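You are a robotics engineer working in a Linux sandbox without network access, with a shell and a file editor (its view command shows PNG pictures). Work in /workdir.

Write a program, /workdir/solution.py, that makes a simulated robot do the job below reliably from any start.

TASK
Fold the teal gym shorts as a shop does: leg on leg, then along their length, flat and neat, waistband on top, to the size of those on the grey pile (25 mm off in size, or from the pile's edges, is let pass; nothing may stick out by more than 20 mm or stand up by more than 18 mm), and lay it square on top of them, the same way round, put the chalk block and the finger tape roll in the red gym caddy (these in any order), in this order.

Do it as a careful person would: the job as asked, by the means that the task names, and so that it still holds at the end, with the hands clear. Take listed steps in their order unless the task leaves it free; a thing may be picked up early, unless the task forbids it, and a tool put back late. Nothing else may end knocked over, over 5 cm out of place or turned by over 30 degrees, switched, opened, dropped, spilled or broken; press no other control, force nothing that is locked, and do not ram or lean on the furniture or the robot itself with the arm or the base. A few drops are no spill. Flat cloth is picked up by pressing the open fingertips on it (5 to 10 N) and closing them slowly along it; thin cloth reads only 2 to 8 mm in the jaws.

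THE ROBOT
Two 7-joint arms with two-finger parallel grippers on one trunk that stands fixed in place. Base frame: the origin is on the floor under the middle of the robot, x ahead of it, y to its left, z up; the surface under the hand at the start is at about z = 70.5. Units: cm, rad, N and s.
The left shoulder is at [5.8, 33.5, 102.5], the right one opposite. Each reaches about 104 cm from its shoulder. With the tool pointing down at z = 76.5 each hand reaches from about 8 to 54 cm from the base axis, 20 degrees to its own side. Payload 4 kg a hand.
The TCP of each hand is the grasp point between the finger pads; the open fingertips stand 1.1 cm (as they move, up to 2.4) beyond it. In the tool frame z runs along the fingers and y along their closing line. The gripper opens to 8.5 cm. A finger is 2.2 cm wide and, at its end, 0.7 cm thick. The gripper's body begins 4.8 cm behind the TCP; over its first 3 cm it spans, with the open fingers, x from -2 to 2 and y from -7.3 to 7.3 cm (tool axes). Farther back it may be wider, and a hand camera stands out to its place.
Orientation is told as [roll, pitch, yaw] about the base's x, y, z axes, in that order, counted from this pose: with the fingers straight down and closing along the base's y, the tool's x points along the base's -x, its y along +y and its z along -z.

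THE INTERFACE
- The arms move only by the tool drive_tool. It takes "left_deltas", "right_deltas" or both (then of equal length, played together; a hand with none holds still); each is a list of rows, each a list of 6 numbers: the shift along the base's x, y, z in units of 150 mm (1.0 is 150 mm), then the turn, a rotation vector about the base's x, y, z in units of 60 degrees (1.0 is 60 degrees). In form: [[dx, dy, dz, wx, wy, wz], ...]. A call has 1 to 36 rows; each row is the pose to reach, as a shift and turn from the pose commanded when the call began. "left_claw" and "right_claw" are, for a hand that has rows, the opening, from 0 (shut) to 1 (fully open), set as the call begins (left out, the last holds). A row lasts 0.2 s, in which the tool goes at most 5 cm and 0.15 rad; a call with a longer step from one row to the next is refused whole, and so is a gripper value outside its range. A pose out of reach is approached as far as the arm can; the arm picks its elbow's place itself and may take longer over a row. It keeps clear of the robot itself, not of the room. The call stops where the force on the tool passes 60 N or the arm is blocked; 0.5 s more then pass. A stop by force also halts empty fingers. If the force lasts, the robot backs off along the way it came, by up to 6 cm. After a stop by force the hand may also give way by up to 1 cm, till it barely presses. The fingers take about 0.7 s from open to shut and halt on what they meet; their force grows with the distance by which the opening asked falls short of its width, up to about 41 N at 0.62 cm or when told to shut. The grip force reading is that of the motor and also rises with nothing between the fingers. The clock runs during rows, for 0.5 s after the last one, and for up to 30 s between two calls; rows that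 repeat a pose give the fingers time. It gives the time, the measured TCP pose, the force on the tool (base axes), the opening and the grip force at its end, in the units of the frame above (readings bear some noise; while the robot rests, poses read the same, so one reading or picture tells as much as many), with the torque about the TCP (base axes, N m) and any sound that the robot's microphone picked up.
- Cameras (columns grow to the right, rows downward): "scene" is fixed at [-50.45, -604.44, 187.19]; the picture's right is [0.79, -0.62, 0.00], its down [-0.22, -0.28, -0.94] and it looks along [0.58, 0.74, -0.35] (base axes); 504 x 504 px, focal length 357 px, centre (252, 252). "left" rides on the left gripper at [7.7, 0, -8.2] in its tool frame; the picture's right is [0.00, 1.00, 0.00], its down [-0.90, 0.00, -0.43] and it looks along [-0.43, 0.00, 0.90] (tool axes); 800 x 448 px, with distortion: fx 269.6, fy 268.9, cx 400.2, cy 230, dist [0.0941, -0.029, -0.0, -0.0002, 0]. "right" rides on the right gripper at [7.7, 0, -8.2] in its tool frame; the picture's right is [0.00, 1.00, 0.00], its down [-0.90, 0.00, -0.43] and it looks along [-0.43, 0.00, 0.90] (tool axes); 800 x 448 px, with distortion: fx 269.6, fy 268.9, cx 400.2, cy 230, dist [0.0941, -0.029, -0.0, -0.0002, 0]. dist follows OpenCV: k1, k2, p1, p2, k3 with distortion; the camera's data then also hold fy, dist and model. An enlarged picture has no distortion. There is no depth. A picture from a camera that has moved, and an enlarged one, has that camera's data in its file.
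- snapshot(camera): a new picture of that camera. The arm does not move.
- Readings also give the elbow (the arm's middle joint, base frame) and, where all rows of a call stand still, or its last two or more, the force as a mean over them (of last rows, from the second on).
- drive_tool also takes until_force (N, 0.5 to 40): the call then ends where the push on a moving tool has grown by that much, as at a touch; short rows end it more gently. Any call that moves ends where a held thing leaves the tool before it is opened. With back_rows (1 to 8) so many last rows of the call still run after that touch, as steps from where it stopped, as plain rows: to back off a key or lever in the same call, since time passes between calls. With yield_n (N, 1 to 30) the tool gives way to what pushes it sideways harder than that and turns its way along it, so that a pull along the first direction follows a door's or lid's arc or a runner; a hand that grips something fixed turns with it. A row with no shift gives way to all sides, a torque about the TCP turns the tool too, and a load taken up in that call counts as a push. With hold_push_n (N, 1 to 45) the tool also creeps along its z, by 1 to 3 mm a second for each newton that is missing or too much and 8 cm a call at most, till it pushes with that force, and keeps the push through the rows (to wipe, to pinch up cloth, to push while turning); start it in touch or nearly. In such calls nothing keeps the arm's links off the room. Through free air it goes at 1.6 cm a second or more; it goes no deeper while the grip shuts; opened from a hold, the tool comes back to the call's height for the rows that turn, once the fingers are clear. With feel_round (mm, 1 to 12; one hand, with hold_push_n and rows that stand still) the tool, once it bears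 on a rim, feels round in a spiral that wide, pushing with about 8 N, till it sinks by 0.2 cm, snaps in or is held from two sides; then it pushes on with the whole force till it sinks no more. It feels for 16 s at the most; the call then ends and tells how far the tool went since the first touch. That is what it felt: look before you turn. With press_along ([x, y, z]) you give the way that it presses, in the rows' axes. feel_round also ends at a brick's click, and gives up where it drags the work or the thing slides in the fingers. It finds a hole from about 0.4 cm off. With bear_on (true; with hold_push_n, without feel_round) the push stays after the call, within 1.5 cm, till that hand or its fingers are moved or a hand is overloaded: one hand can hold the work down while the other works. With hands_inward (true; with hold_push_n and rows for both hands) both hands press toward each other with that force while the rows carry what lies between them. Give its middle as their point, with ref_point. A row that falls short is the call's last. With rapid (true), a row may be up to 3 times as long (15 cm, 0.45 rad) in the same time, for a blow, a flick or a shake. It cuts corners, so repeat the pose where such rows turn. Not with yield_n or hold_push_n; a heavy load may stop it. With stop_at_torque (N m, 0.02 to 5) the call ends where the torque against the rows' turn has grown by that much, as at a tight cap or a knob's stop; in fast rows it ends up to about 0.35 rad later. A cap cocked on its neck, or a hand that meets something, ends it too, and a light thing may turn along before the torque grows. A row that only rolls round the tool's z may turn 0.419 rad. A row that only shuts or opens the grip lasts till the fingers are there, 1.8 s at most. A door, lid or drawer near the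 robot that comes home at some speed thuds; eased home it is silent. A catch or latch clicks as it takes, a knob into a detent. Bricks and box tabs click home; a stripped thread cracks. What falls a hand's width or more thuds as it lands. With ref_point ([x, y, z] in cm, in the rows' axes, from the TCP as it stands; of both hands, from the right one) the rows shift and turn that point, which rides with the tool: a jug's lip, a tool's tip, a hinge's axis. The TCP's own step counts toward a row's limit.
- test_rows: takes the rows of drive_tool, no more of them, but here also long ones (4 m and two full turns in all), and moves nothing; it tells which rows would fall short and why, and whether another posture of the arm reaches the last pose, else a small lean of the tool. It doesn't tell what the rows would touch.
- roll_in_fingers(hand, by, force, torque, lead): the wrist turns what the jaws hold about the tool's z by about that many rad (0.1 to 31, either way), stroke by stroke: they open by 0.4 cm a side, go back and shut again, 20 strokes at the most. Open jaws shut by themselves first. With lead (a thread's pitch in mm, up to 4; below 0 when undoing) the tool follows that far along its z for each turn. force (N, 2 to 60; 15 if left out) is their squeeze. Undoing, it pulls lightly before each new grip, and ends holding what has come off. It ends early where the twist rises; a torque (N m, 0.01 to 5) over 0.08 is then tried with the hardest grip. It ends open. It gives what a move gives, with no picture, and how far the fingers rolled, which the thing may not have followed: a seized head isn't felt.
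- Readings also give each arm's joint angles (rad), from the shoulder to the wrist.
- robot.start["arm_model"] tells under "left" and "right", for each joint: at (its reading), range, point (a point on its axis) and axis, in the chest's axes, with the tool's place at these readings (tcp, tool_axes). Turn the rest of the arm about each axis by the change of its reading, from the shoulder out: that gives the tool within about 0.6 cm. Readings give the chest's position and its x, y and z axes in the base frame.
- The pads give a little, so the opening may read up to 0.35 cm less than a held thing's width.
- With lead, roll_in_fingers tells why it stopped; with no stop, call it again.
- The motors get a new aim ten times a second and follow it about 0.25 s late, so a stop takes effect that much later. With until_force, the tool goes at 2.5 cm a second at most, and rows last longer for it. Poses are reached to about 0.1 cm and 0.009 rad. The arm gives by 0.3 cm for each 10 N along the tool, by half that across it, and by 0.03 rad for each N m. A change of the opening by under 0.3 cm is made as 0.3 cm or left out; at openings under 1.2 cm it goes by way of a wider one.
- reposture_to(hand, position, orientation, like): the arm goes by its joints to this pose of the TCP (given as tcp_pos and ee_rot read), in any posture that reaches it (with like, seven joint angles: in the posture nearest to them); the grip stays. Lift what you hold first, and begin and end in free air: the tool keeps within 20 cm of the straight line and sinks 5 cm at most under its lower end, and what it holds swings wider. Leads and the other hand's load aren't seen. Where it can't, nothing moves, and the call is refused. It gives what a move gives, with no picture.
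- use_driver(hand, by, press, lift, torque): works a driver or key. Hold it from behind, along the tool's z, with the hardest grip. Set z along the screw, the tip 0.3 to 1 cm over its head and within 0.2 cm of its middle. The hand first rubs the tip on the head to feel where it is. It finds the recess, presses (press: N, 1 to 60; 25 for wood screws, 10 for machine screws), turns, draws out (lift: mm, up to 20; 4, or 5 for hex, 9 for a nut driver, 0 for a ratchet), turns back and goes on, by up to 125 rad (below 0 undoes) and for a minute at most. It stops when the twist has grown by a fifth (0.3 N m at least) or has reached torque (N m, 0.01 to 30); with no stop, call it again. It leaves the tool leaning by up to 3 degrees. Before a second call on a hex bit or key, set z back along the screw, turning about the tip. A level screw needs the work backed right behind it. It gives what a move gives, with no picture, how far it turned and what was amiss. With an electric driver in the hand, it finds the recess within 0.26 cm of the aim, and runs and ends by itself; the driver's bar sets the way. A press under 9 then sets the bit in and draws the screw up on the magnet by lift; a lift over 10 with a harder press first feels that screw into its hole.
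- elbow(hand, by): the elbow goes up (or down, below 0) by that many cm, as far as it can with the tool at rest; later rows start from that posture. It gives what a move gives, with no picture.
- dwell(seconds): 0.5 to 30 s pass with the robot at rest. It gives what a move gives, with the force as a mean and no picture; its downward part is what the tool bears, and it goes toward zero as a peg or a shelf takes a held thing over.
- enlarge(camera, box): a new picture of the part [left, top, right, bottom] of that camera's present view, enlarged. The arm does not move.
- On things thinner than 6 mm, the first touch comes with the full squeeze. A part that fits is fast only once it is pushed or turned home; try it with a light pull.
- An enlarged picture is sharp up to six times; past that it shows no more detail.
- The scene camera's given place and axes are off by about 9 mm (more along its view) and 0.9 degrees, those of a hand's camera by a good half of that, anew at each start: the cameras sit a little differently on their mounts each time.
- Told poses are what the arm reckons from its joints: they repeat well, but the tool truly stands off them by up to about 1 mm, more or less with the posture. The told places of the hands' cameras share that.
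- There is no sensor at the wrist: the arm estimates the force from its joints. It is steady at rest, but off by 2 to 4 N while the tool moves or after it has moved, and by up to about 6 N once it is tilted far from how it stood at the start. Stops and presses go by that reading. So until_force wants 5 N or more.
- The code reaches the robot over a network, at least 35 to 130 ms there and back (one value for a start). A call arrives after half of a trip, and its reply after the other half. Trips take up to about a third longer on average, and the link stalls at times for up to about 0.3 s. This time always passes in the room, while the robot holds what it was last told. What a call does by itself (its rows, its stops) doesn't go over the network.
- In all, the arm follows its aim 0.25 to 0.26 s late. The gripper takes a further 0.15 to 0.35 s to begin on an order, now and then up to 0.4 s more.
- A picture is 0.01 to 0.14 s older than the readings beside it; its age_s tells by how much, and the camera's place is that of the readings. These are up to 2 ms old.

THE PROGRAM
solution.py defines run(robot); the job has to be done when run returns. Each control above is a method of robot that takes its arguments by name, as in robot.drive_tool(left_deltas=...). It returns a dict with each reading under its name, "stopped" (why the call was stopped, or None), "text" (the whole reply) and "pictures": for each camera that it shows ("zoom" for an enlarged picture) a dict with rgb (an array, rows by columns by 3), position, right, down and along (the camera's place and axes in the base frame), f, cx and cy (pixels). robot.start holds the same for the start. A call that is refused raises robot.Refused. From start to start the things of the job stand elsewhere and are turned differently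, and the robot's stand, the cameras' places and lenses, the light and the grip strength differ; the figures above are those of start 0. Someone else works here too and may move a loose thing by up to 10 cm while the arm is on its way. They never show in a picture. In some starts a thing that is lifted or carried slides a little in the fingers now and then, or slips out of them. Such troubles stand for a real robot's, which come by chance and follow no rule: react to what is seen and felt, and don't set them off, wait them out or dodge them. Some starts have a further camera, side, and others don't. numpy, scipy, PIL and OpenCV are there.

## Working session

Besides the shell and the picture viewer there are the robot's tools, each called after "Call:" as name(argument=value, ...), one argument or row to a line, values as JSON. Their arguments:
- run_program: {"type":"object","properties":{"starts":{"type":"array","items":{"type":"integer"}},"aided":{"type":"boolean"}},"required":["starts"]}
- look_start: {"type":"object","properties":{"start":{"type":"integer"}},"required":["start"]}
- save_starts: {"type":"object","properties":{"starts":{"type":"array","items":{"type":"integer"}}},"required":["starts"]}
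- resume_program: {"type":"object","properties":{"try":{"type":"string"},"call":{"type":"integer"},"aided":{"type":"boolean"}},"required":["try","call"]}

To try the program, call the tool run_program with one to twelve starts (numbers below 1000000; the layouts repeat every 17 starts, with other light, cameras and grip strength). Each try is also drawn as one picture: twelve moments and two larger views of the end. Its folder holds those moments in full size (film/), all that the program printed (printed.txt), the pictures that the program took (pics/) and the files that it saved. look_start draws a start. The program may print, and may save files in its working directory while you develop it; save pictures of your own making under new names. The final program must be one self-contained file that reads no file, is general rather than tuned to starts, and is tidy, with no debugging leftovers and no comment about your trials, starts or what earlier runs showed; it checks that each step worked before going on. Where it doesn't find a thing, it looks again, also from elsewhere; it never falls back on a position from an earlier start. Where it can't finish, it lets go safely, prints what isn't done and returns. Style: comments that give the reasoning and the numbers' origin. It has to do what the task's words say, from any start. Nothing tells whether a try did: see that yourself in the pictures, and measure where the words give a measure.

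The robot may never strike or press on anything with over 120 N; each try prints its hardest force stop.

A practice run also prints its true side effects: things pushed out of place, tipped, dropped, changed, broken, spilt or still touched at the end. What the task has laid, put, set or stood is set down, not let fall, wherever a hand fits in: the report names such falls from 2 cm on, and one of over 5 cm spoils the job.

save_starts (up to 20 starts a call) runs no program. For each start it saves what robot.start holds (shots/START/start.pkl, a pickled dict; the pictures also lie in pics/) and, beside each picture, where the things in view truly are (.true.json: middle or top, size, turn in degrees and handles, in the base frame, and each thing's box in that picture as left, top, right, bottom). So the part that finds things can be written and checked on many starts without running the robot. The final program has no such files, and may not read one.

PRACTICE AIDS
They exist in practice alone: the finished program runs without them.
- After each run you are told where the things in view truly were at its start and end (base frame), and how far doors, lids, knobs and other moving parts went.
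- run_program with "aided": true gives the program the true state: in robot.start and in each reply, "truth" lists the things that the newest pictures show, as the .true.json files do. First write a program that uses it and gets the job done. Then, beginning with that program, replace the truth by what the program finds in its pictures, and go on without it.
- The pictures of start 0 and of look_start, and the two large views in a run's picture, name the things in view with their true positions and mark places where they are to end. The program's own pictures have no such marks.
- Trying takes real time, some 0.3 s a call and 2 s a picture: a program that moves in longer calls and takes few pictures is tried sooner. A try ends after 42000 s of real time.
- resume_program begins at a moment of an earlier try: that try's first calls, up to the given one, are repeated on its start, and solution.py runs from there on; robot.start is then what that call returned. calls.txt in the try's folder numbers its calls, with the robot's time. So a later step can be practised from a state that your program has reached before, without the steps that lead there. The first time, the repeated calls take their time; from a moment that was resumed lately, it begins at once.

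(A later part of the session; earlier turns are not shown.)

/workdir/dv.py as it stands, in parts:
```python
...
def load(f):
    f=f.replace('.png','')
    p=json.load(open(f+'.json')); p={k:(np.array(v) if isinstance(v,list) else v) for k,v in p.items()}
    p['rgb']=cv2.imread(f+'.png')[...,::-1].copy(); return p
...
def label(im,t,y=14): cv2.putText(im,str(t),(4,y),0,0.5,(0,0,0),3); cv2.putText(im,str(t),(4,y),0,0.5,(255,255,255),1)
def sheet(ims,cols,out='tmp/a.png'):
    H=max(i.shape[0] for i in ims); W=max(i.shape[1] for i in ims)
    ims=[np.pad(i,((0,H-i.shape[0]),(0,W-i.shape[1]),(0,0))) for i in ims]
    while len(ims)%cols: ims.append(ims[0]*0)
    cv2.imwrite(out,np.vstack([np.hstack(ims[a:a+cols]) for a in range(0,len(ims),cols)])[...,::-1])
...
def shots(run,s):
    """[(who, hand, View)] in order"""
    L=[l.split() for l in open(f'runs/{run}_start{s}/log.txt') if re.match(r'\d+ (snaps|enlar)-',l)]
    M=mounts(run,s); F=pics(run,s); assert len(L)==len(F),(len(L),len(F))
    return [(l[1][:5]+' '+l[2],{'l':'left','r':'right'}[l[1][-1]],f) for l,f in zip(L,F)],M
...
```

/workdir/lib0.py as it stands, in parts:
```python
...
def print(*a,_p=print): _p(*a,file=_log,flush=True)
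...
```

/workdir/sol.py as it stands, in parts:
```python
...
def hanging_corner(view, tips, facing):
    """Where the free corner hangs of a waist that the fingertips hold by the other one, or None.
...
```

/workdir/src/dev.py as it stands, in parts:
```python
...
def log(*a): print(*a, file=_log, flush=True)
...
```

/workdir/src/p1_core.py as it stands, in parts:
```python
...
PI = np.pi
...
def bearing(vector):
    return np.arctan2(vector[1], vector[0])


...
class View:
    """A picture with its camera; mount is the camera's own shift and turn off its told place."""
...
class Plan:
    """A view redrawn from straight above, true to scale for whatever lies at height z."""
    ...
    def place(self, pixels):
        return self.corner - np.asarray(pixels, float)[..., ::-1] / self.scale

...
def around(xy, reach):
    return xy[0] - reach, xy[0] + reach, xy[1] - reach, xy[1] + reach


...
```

```bash
cd /workdir && cat src/dev.py; cat x5.py 2>/dev/null || cat src/x5.py; ls; cat dv.py
```

```text
# ================================================================= development hooks
import time, sys, traceback
np.set_printoptions(suppress=True, precision=2, linewidth=200)
_log = open('log.txt', 'w')
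def log(*a): print(*a, file=_log, flush=True)
_known = {}
_calls = [0]
class Spy:
    def __init__(s, robot): s._r = robot; s.start = robot.start; s.Refused = robot.Refused; s.take(robot.start)
    def take(s, rep):
        t = rep.get('truth') or []
        for x in (t['things'] if isinstance(t, dict) else t):
            if x['name'] == 'folded gym shorts' and x['centre'][2] < 72.5: continue
            _known[x['name']] = x
    def __getattr__(s, name):
        def call(**k):
            rep = getattr(s._r, name)(**k); s.take(rep); _calls[0] += 1
            f = sys._getframe(1); who = []
            while f:
                if isinstance(f.f_locals.get('self'), Job) or f.f_code.co_name.startswith('dev_'): who.append('%s:%d' % (f.f_code.co_name, f.f_lineno))
                f = f.f_back
            txt = '%3d %s %s' % (_calls[0], name[:5] + ('-' + k['camera'][0] if 'camera' in k else ''), '<'.join(who[:2]))
            if name in ('drive_tool', 'reposture_to', 'dwell'):
                txt += ' t=%.0f' % rep['clock']
                for h in HANDS:
                    if h + '_deltas' in k or k.get('hand') == h:
                        txt += ' %s%s w%.2f g%.0f F%s q%s' % (h[0].upper(), np.round(rep[h + '_tcp_pos'], 1), rep[h + '_grip_width'], rep[h + '_finger_force'], np.round(rep[h + '_contact_force']).astype(int), np.round(rep[h + '_joint angles'], 1))
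                if rep['stopped']: txt += ' STOP ' + rep['stopped'][:70]
                for line in rep['text'].split('\n'):
                    if 'short' in line and 'shorts' not in line or 'sound' in line or 'heard' in line: txt += ' !! ' + line[:150]
            log(' '.join(txt.split()))
            return rep
        return call
def teal_truth():
    t = _known.get('teal gym shorts')
    return t and ' '.join(str(t[k]).replace(' ', '') for k in ('own_corners', 'neck', 'lies_open', 'top_z', 'corners'))
def show(x):
    if isinstance(x, Box): return 'Box(%s %s %.1f)' % (x.centre, x.size, np.degrees(x.turn))
    if isinstance(x, Cloth): return 'Cloth(%s area %.0f cut %s)' % (x.centre, x.area, x.cut_off)
    return str(x)
def traced(owner, name):
    inner = owner[name] if isinstance(owner, dict) else getattr(owner, name)
    def outer(*a, **k):
        r = inner(*a, **k); log('  >>', name, show(r)); return r
    if isinstance(owner, dict): owner[name] = outer
    else: setattr(owner, name, outer)
for _n in ('find_pile', 'find_caddy', 'find_chalk', 'find_tape', 'hanging_corner'): traced(globals(), _n)
CHALK = CHALK._replace(find=find_chalk); TAPE = TAPE._replace(find=find_tape)
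for _n in ('draw_taut', 'view_lane', 'view_pile', 'find_corner', 'closing_line'): traced(Job, _n)
traced(Spread, 'inseams')
def staged(name):
    inner = getattr(Job, name)
    def outer(*a, **k):
        try: return inner(*a, **k)
        finally: log('==', name, teal_truth())
    setattr(Job, name, outer)
for _n in ('lift_by_corner', 'take_second_corner', 'lay_open', 'leg_on_leg', 'fold_onto_pile', 'view_lane', 'view_pile'): staged(_n)
_mount = camera_mount
def camera_mount(views):
    m = _mount(views); log('  >> mount', ' '.join('%.4f' % v for v in m)); return m
_run = run
def run(robot):
    t0 = time.time()
    try: (dev_main if 'dev_main' in globals() else _run)(Spy(robot))
    except Exception: log(traceback.format_exc()); print(traceback.format_exc()[-90:])
    log('real %.0f' % (time.time() - t0))

def dev_own(k): return np.array(_known['teal gym shorts']['own_corners'][k])
def dev_top(): return _known['teal gym shorts']['top_z']
_await = Job.await_corner
def _await2(job):
    c = _await(job); t = job.arms.tips('right'); B = dev_own(2)
    log('AWAIT az %.0f r %.1f (true %.0f %.1f) face %.0f err' % (np.degrees(bearing(c - t)), length((c - t)[:2]), np.degrees(bearing(B - t)), length((B - t)[:2]), np.degrees(job.arms.pose['right'][3] + PI)), np.round(c - B, 1), 'abs', B.tolist(), t.tolist()); return c
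Job.await_corner = _await2
def dev_stereo(job,hand,area,z,moves):
    arms=job.arms; p0=arms.pose[hand]
    for d in moves:
        if any(d): arms.go({hand:shifted(p0,*d)},rest=1)
        v=arms.look(hand); arms.look_closer(hand,v,area,z)
def dev_measure(job):
    c=job.view_lane(); lo,hi=c.outline.min(0)-3,c.outline.max(0)+3
    dev_stereo(job,'right',(lo[0],hi[0],lo[1],hi[1]),72,[(0,0,0)])
    return c
def dev_main(robot):
    global HANG_Z,HANG_LEAN,FACING,BITE,SQUEEZE
    I=which(robot); k=VAR.index(I)
    HANG_Z,HANG_LEAN=((129,.55),(129,.85),(132.5,.8))[k%3]; FACING=(1.0,1.3)[k//3%2]; BITE=(.3,1.0)[k//6]; SQUEEZE=(.6,9)[k%2]; FL=k//2%3
    log('VAR',I,HANG_Z,HANG_LEAN,FACING,BITE,SQUEEZE,FL)
    job=Job(robot); arms=job.arms
    job.survey()
    try:
        job.lift_by_corner(); log('REL A',dev_own(3)-arms.tips('right'),arms.opening('right'))
        job.take_second_corner(); log('REL shut',dev_own(2)-arms.tips('left'),arms.opening('left'))
        job.lay_open()
        s=Spread(dev_measure(job)); log('SPREAD %.1f %.1f %.0f'%(s.width,s.length,s.cloth.area),'A',dev_own(3)-[*s.corners['right'],TABLE],'B',dev_own(2)-[*s.corners['left'],TABLE],dev_top())
        if s.cloth.area<1700: raise Failed('area')
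        job.leg_on_leg(s)
        h=Halved(dev_measure(job)); log('HALVED',h.box.size,'%.0f'%h.cloth.area,dev_top())
        job.fold_onto_pile(h)
        b=job.view_pile(); log('PACKET',job.pile.offset(b.centre),b.size,dev_top())
        eye=arms.pose['left']
        dev_stereo(job,'left',around(job.pile.centre,19),76,[(0,4,0),(10,4,-2),(5,12,0)])
        P=job.pile; R=lambda a,l,z,op=0:{'right':tip_pose('right',[*P.at(a,l),z],-PI/2+P.turn,least_lean('right',[*P.at(a,l),z+2.4],P.left) if P.centre[1]>40 else (0,.3),op)}
        arms.go(R(-8,-12,84),jaws={'right':(0,0,3)[FL]})
        if FL==1:
            arms.go(R(-10,-11.5,78),R(-8,-11.3,75.8),R(4,-8,75.5),R(8,-7,82),step=1.5)
        else:
            for a,l in ((-10,-12),(-5,-11.5),(0,-11.5)):
                arms.go(R(a,l,80),R(a,l,76,(0,0,3)[FL])); arms.set_jaws({'right':(0,0,3)[FL]},rows=6,hold_push_n=(15,0,30)[FL],press_along=[0,0,-1]); arms.go(R(a,l,81))
        arms.go({'right':job.watch_pose(),'left':eye},rest=1,jaws={'right':OPEN}); arms.look('left'); log('FLAT',dev_top())
        dev_stereo(job,'left',around(job.pile.centre,19),76,[(0,4,0),(10,4,-2),(5,12,0)])
    except Failed as e:
        log('FAILED',e); arms.set_jaws({'left':OPEN})
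        if arms.holds_cloth('right'): arms.go({'right':tip_pose('right',[45,job.lane,76],-PI/2)})
        arms.set_jaws({'right':OPEN}); arms.go(arms.raised(12,['right']))
    job.stow(CHALK,TAPE); job.stow(TAPE,CHALK)
VAR=[0,1,2,3,4,5,6,7,8,9,10,11]
__pycache__
dv.py
e1.py
e2.py
e3.py
e4.py
e5.py
e6.py
e7.py
fake.py
keys.py
lib0.py
log.txt
mk.sh
mont.py
pics
pk
runs
shots
sol.py
solution.py
src
src_v1
start0
t1.py
t2.py
t3.py
t4.py
t5.py
t6.py
tmp
vt.py
x1.py
x2.py
x3.py
x4.py
x5.py
"""offline helpers"""
import json,glob,subprocess,re,pickle
from sol import *
np.set_printoptions(suppress=True,precision=2,linewidth=200)
def load(f):
    f=f.replace('.png','')
    p=json.load(open(f+'.json')); p={k:(np.array(v) if isinstance(v,list) else v) for k,v in p.items()}
    p['rgb']=cv2.imread(f+'.png')[...,::-1].copy(); return p
def pk(run,s,idx): return subprocess.check_output(['./pk',run,str(s),idx]).decode().split()
def truth(i):
    T={}
    for f in glob.glob(f'shots/{i%17}/pics/*.true.json'):
        for t in json.load(open(f))['things']:
            if t['name']=='folded gym shorts' and t['centre'][2]<72.5: continue
            T[t['name']]=t
    return T
def px(plan,xy): return np.round((plan.corner-np.asarray(xy)[...,:2])*plan.scale).astype(np.int32)[...,::-1]
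def dot(im,plan,xy,c=(255,255,0),r=3): cv2.circle(im,tuple(map(int,px(plan,xy))),r,c,-1)
def rect(im,plan,b,c=(255,255,0),size=None):
    a,l=(b.size if size is None else np.array(size))/2
    cv2.polylines(im,[np.ascontiguousarray(px(plan,np.array([b.at(a,l),b.at(a,-l),b.at(-a,-l),b.at(-a,l)])))],True,c,1)
def label(im,t,y=14): cv2.putText(im,str(t),(4,y),0,0.5,(0,0,0),3); cv2.putText(im,str(t),(4,y),0,0.5,(255,255,255),1)
def sheet(ims,cols,out='tmp/a.png'):
    H=max(i.shape[0] for i in ims); W=max(i.shape[1] for i in ims)
    ims=[np.pad(i,((0,H-i.shape[0]),(0,W-i.shape[1]),(0,0))) for i in ims]
    while len(ims)%cols: ims.append(ims[0]*0)
    cv2.imwrite(out,np.vstack([np.hstack(ims[a:a+cols]) for a in range(0,len(ims),cols)])[...,::-1])
def pics(run,s,kind=''):
    return sorted(f for f in glob.glob(f'runs/{run}_start{s}/pics/*{kind}.png') if '/000_' not in f)
def mounts(run,s):
    M=[np.array(l.split()[2:],float) for l in open(f'runs/{run}_start{s}/log.txt') if '>> mount' in l]
    return dict(zip(HANDS,M))
def shots(run,s):
    """[(who, hand, View)] in order"""
    L=[l.split() for l in open(f'runs/{run}_start{s}/log.txt') if re.match(r'\d+ (snaps|enlar)-',l)]
    M=mounts(run,s); F=pics(run,s); assert len(L)==len(F),(len(L),len(F))
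    return [(l[1][:5]+' '+l[2],{'l':'left','r':'right'}[l[1][-1]],f) for l,f in zip(L,F)],M
def views(run,s,pat):
    S,M=shots(run,s); return [View(load(f),M[h]) for w,h,f in S if re.search(pat,w)]
def heights(V,area,zs,scale=12,win=11):
    def hp(p):
        g=np.log(p.rgb.astype(np.float32).sum(-1)+30); return cv2.GaussianBlur(g,(0,0),1.0)-cv2.GaussianBlur(g,(0,0),4)
    B=lambda a:cv2.GaussianBlur(a,(0,0),win/2)
    C=[]
    for z in zs:
        G=[hp(Plan(v,z,area,scale)) for v in V]; G=[g/np.sqrt(cv2.GaussianBlur(g*g,(0,0),3)+1e-6) for g in G]
        C.append(sum(B(a*b) for a,b in itertools.combinations(G,2))/max(1,len(V)*(len(V)-1)/2))
    C=np.array(C); return zs[C.argmax(0)],C.max(0)
def hmap(V,area,lo,hi,scale=12,conf=0.25):
    zs=np.arange(lo,hi,0.1); Z,C=heights(V,area,zs,scale); P=Plan(V[0],(lo+hi)/2,area,scale); m=is_teal(P.rgb)
    Z=ndimage.median_filter(Z,9); im=cv2.applyColorMap(np.clip((Z-lo)/(hi-lo)*255,0,255).astype(np.uint8),cv2.COLORMAP_TURBO)[...,::-1].copy()
    ok=m&(C>conf); im[~ok]=P.rgb[~ok]//3
    bar=cv2.applyColorMap(np.linspace(0,255,im.shape[1]).astype(np.uint8)[None].repeat(14,0),cv2.COLORMAP_TURBO)[...,::-1].copy()
    for z in range(int(np.ceil(lo)),int(hi)+1): cv2.putText(bar,'|%d'%z,(int((z-lo)/(hi-lo)*im.shape[1])-2,11),0,0.4,(0,0,0),1)
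    return np.vstack([im,bar]),Z,ndimage.binary_erosion(ok,iterations=2)
```

```bash
cd /workdir && cat t5.py; grep "REL" runs/013_start0/log.txt; cat keys.py; ls runs | tail -15
```

```text
from dv import *
import ast,sys
run=sys.argv[1]; ims=[]
for s in map(int,sys.argv[2:]):
    L=[l for l in open(f'runs/{run}_start{s}/log.txt') if l.startswith('REL hang')]
    B,T=ast.literal_eval('['+L[-1].split('abs')[1].strip().replace('] [','],[')+']'); B=np.array(B);T=np.array(T)
    S,M=shots(run,s); S=[x for x in S if x[1]=='right' and x[0].startswith('snaps dev_main')]
    v=View(load(S[len(L)][2]),M['right']); P=Plan(v,B[2],around(T,22),7); im=P.rgb.copy(); dot(im,P,B,(255,0,0),2); dot(im,P,T,(255,255,0),2); label(im,s); ims.append(im)
sheet(ims,6)
REL hang [-1.08  0.29 -0.64] w 0.26 B [-11.08   6.99 -32.14] 34.7 abs [26.8, -14.0, 92.9] [37.8775900488238, -20.987649442043843, 125.03960022058284]
REL hang [-1.08  0.29 -0.64] w 0.26 B [-12.38   4.99 -32.04] 34.7 abs [25.5, -16.0, 93.0] [37.8775900488238, -20.987649442043843, 125.03960022058284]
REL hang [-1.08  0.29 -0.64] w 0.26 B [-11.78   6.39 -32.04] 34.7 abs [26.1, -14.6, 93.0] [37.8775900488238, -20.987649442043843, 125.03960022058284]
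REL hang [-1.08  0.29 -0.64] w 0.26 B [-12.38   5.59 -31.94] 34.7 abs [25.5, -15.4, 93.1] [37.8775900488238, -20.987649442043843, 125.03960022058284]
REL hang [-1.08  0.29 -0.64] w 0.26 B [-12.38   5.69 -31.94] 34.7 abs [25.5, -15.3, 93.1] [37.8775900488238, -20.987649442043843, 125.03960022058284]
KEYS={0: [43.75, 61.52, 98.1], 1: [51.12, 18.41, 102.51], 2: [44.18, 12.63, 104.86], 3: [50.91, 36.63, 98.37], 4: [36.96, 68.81, 101.22], 5: [53.71, 32.33, 97.79], 6: [49.42, 22.6, 102.69], 7: [36.27, 69.12, 104.61], 8: [41.38, 19.99, 107.77], 9: [47.58, 26.27, 100.3], 10: [43.92, 13.55, 106.87], 11: [41.45, 64.3, 97.77], 12: [51.57, 35.49, 102.72], 13: [52.22, 15.05, 98.64], 14: [41.98, 63.75, 103.4], 15: [49.71, 21.85, 101.47], 16: [39.18, 66.56, 99.69]}
def which(robot): return min(KEYS,key=lambda i:np.linalg.norm(np.array(KEYS[i])-robot.start['left_tcp_pos']))
012_start7
012_start8
012_start9
013_start0
013_start1
013_start10
013_start11
013_start2
013_start3
013_start4
013_start5
013_start6
013_start7
013_start8
013_start9
```

```bash
cd /workdir && cat > t7.py <<'E'
from dv import *
import ast,sys
run='013'
for s in range(12):
    L=[l for l in open(f'runs/{run}_start{s}/log.txt') if l.startswith('REL hang')]
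    S,M=shots(run,s); S=[x for x in S if x[1]=='right' and x[0].startswith('snaps dev_main')]
    B,T=ast.literal_eval('['+L[-1].split('abs')[1].strip().replace('] [','],[')+']'); B=np.array(B);T=np.array(T)
    v=View(load(S[len(L)][2]),M['right'])
    facing=bearing(v.place[:2]-T[:2]); r=v.axes[:,0]; facing=bearing(r)-PI/2
    f2=bearing(r)+PI/2
    c=hanging_corner(v,T,f2)
    print(s,'facing %.0f'%np.degrees(f2),'az %.0f'%np.degrees(bearing(B-T)),None if c is None else np.round(c-B,1))
E
python3 t7.py
```

```text
0 facing 120 az 155 [22.1  5.4  0.8]
1 facing 120 az 100 [-3.2 -0.4  0.2]
2 facing 120 az 86 [-3.4 -0.1  0.1]
3 facing 120 az 85 [ 3.3 -0.3  0.2]
4 facing 119 az 77 [-3.3  0.3  0.2]
5 facing 120 az 131 [16.3  1.1  0.5]
6 facing 120 az 139 [-2.1 -1.7  0.7]
7 facing 120 az 169 [-1.3 -2.5  0.2]
8 facing 120 az 139 [-2.8 -1.9  0.2]
9 facing 120 az 167 [-1.2 -2.3 -0. ]
10 facing 121 az 154 [-1.4 -1.9  0.4]
11 facing 120 az 162 [-1.6 -2.5  0. ]
```

```bash
cd /workdir && grep -n "dev_main\|REL" runs/013_start0/log.txt | cut -c1-150 | head -30; cat x4.py; cat >> t7.py <<'E'
ims=[]
for s in range(12):
    L=[l for l in open(f'runs/{run}_start{s}/log.txt') if l.startswith('REL hang')]
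    S,M=shots(run,s); S=[x for x in S if x[1]=='right' and x[0].startswith('snaps dev_main')]
    B,T=ast.literal_eval('['+L[-1].split('abs')[1].strip().replace('] [','],[')+']'); B=np.array(B);T=np.array(T)
    v=View(load(S[len(L)][2]),M['right']); f2=bearing(v.axes[:,0])+PI/2
    c=hanging_corner(v,T,f2)
    P=Plan(v,B[2],around(T,22),7); im=P.rgb.copy(); dot(im,P,B,(255,0,0),2); dot(im,P,T,(255,255,0),2); dot(im,P,c,(255,0,255),2); label(im,s); ims.append(im)
sheet(ims,4)
E
python3 t7.py >/dev/null
```

```text
2:1 drive survey:577<dev_main:942 t=5 L[ 48. 37.9 105.1] w8.51 g0 F[0 0 1] q[-0.2 0.3 -0.1 1.5 0. 1.3 -1.5] R[ 45.9 -14. 105. ] w8.51 g0 F[0 0 0] q[ 0
3:2 snaps-l survey:581<dev_main:942
4:3 snaps-r survey:581<dev_main:942
5:4 drive survey:577<dev_main:942 t=9 L[ 52. 30.1 112. ] w8.51 g0 F[ 1 0 -1] q[-0.2 0.4 -0.4 1.2 0.2 1.6 -0.2] R[ 50.1 -22. 112. ] w8.51 g0 F[ 0 0 -1]
6:5 snaps-l survey:581<dev_main:942
7:6 snaps-r survey:581<dev_main:942
8:7 drive survey:577<dev_main:942 t=12 L[ 48. 28. 118.] w8.51 g0 F[0 0 0] q[-0.4 0.4 -0.8 1.1 0.3 1.8 1.2] R[ 44. -12. 119.] w8.51 g0 F[-1 1 0] q[ 0. 
9:8 snaps-l survey:581<dev_main:942
10:9 snaps-r survey:581<dev_main:942
17:12 drive dev_main:945 t=16 R[ 51. -20.9 91.9] w8.51 g0 F[-1 1 0] q[-0.2 0.6 -0.8 1.6 0.5 1.1 2.4]
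18:13 snaps-r dev_main:945
19:14 enlar-r dev_main:945
20:15 drive pinch:610<dev_main:946 t=18 R[ 46.3 -20.6 80.8] w4.19 g0 F[0 1 0] q[-0.1 0.7 -0.5 1.9 0.5 0.7 1.8]
21:16 drive pinch:611<dev_main:946 t=19 R[ 46.4 -20.6 73.8] w4.19 g0 F[-1 0 0] q[ 0. 0.8 -0.4 1.9 0.6 0.5 1.7]
22:17 drive pinch:613<dev_main:946 t=20 R[ 46.5 -20.6 73.2] w4.19 g1 F[-1 -1 6] q[ 0. 0.8 -0.4 1.9 0.6 0.5 1.7]
23:18 drive pinch:614<dev_main:946 t=22 R[ 46.7 -20.4 73.3] w0.26 g40 F[0 2 8] q[ 0. 0.8 -0.4 1.9 0.6 0.5 1.7]
24:19 drive dev_main:949 t=27 L[ 46. 12.5 105. ] w8.51 g0 F[-3 0 -1] q[-0.8 0.6 -1.1 1.8 -0.6 0.9 1.8] R[ 38.4 -21.8 127.2] w0.26 g41 F[-1 2 -2] q[-0.
25:20 snaps-r dev_main:952
26:REL hang [-1.08  0.29 -0.64] w 0.26 B [-11.08   6.99 -32.14] 34.7 abs [26.8, -14.0, 92.9] [37.8775900488238, -20.987649442043843, 125.0396002205828
27:21 drive dev_main:955 t=28 L[ 46. 12.5 105. ] w8.51 g0 F[-3 0 -2] q[-0.8 0.6 -1.1 1.8 -0.6 0.9 1.8]
28:22 snaps-r dev_main:952
29:REL hang [-1.08  0.29 -0.64] w 0.26 B [-12.38   4.99 -32.04] 34.7 abs [25.5, -16.0, 93.0] [37.8775900488238, -20.987649442043843, 125.0396002205828
30:23 drive dev_main:955 t=29 L[ 46. 12.5 105. ] w8.51 g0 F[-3 0 -1] q[-0.8 0.6 -1.1 1.8 -0.6 0.9 1.8]
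31:24 snaps-r dev_main:952
32:REL hang [-1.08  0.29 -0.64] w 0.26 B [-11.78   6.39 -32.04] 34.7 abs [26.1, -14.6, 93.0] [37.8775900488238, -20.987649442043843, 125.0396002205828
33:25 drive dev_main:955 t=30 L[ 46. 12.5 105. ] w8.51 g0 F[-3 0 -1] q[-0.8 0.6 -1.1 1.8 -0.6 0.9 1.8]
34:26 snaps-r dev_main:952
35:REL hang [-1.08  0.29 -0.64] w 0.26 B [-12.38   5.59 -31.94] 34.7 abs [25.5, -15.4, 93.1] [37.8775900488238, -20.987649442043843, 125.0396002205828
36:27 drive dev_main:955 t=31 L[ 46. 12.5 105. ] w8.51 g0 F[-3 0 -1] q[-0.8 0.6 -1.1 1.8 -0.6 0.9 1.8]
37:28 snaps-r dev_main:952
def dev_own(k): return np.array(_known['teal gym shorts']['own_corners'][k])
def dev_stereo(job,hand,area,z,moves):
    arms=job.arms; p0=arms.pose[hand]
    for d in moves:
        if any(d): arms.go({hand:shifted(p0,*d)},rest=1)
        v=arms.look(hand); arms.look_closer(hand,v,area,z)
def dev_measure(job):
    c=job.view_lane(); lo,hi=c.outline.min(0)-3,c.outline.max(0)+3
    dev_stereo(job,'right',(lo[0],hi[0],lo[1],hi[1]),72,[(0,0,0),(-10,2,0)])
    return c
def dev_main(robot):
    global FOLD_PINCH
    I=which(robot); k=VAR.index(I)
    D=(0,-.35,-.7)[k%3]; DZ=(.3,1.0)[k//3%2]; yaw=(-.61,-1.1)[k//6]; FOLD_PINCH=(8.5,6)[k%2]
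    log('VAR',I,D,DZ,yaw,FOLD_PINCH)
    job=Job(robot); arms=job.arms
    job.survey()
    T=dev_own(3)[:2]+[-1.2,-0.7]; W=np.array([.57,.82]); S=np.array([.8,-.6])
    spot=T+.9*W+.7*S
    arms.go({'right':job.over('right',T-[2,0],92,0)},rest=1); v=arms.look('right'); arms.look_closer('right',v,around(T+[2,0],6),71.5)
    job.pinch({'right':(spot,yaw,4.2,None)})
    top=tcp_pose('right',[38,min(spot[1]-1,-3),129],-1.05,(-0.22,0.39))
    ready=tcp_pose('left',[46,top[1]+34,top[2]-24],PI/2,(0,-1.0))
    arms.go(arms.raised(14,['right']),{'right':tcp_pose('right',[spot[0],spot[1]-1,108],-0.9,(0,0))},{'right':top,'left':ready},rest=4)
    B0=None
    for _ in range(5):
        v=arms.look('right'); B=dev_own(2)
        log('REL hang',dev_own(3)-arms.tips('right'),'w %.2f'%arms.opening('right'),'B',B-arms.tips('right'),'%.1f'%length(B-arms.tips('right')),'abs',B.tolist(),arms.tips('right').tolist())
        if B0 is not None and length(B-B0)<0.5: break
        B0=B; arms.set_jaws({'left':OPEN})
    arms.look_closer('right',v,around(B,9),B[2]); arms.look('left')
    az=np.clip(bearing(B-arms.tips('right'))-0.2,0.95,1.7); out=np.array([*unit(az),0])
    grasp=tip_pose('left',B-2.6*out+[0,0,DZ],az+D,-1.1*out[:2]); clear=shifted(grasp,*(10*out+[0,0,3]))
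    arms.go({'left':clear},{'left':grasp},step=3); arms.look('left')
    arms.set_jaws({'left':0}); v=arms.look('left'); log('REL shut',dev_own(2)-arms.tips('left'),arms.opening('left'))
    job.check_hold(HANDS)
    job.lay_open()
    s=Spread(dev_measure(job)); log('SPREAD %.1f %.1f %.0f'%(s.width,s.length,s.cloth.area),'A',dev_own(3)-[*s.corners['right'],TABLE],'B',dev_own(2)-[*s.corners['left'],TABLE],_known['teal gym shorts']['top_z'])
    if s.cloth.area<1700: return
    job.leg_on_leg(s)
    h=Halved(dev_measure(job)); log('HALVED',show(h.box),h.origin,h.cloth.area,_known['teal gym shorts']['top_z'])
    job.fold_onto_pile(h)
    b=job.view_pile(); log('PACKET',job.pile.offset(b.centre),b.size,job.pile.size,_known['teal gym shorts']['top_z'])
    dev_stereo(job,'left',around(job.pile.centre,19),76,[(0,4,0),(10,4,-2),(5,12,0)])
    C=job.pile.centre
    arms.go({'right':tcp_pose('right',[C[0],C[1]-30,81],-PI/2,(0,1.2))},rest=1); arms.look('right')
VAR=[0,1,2,3,4,5,6,7,8,9,10,11]
```

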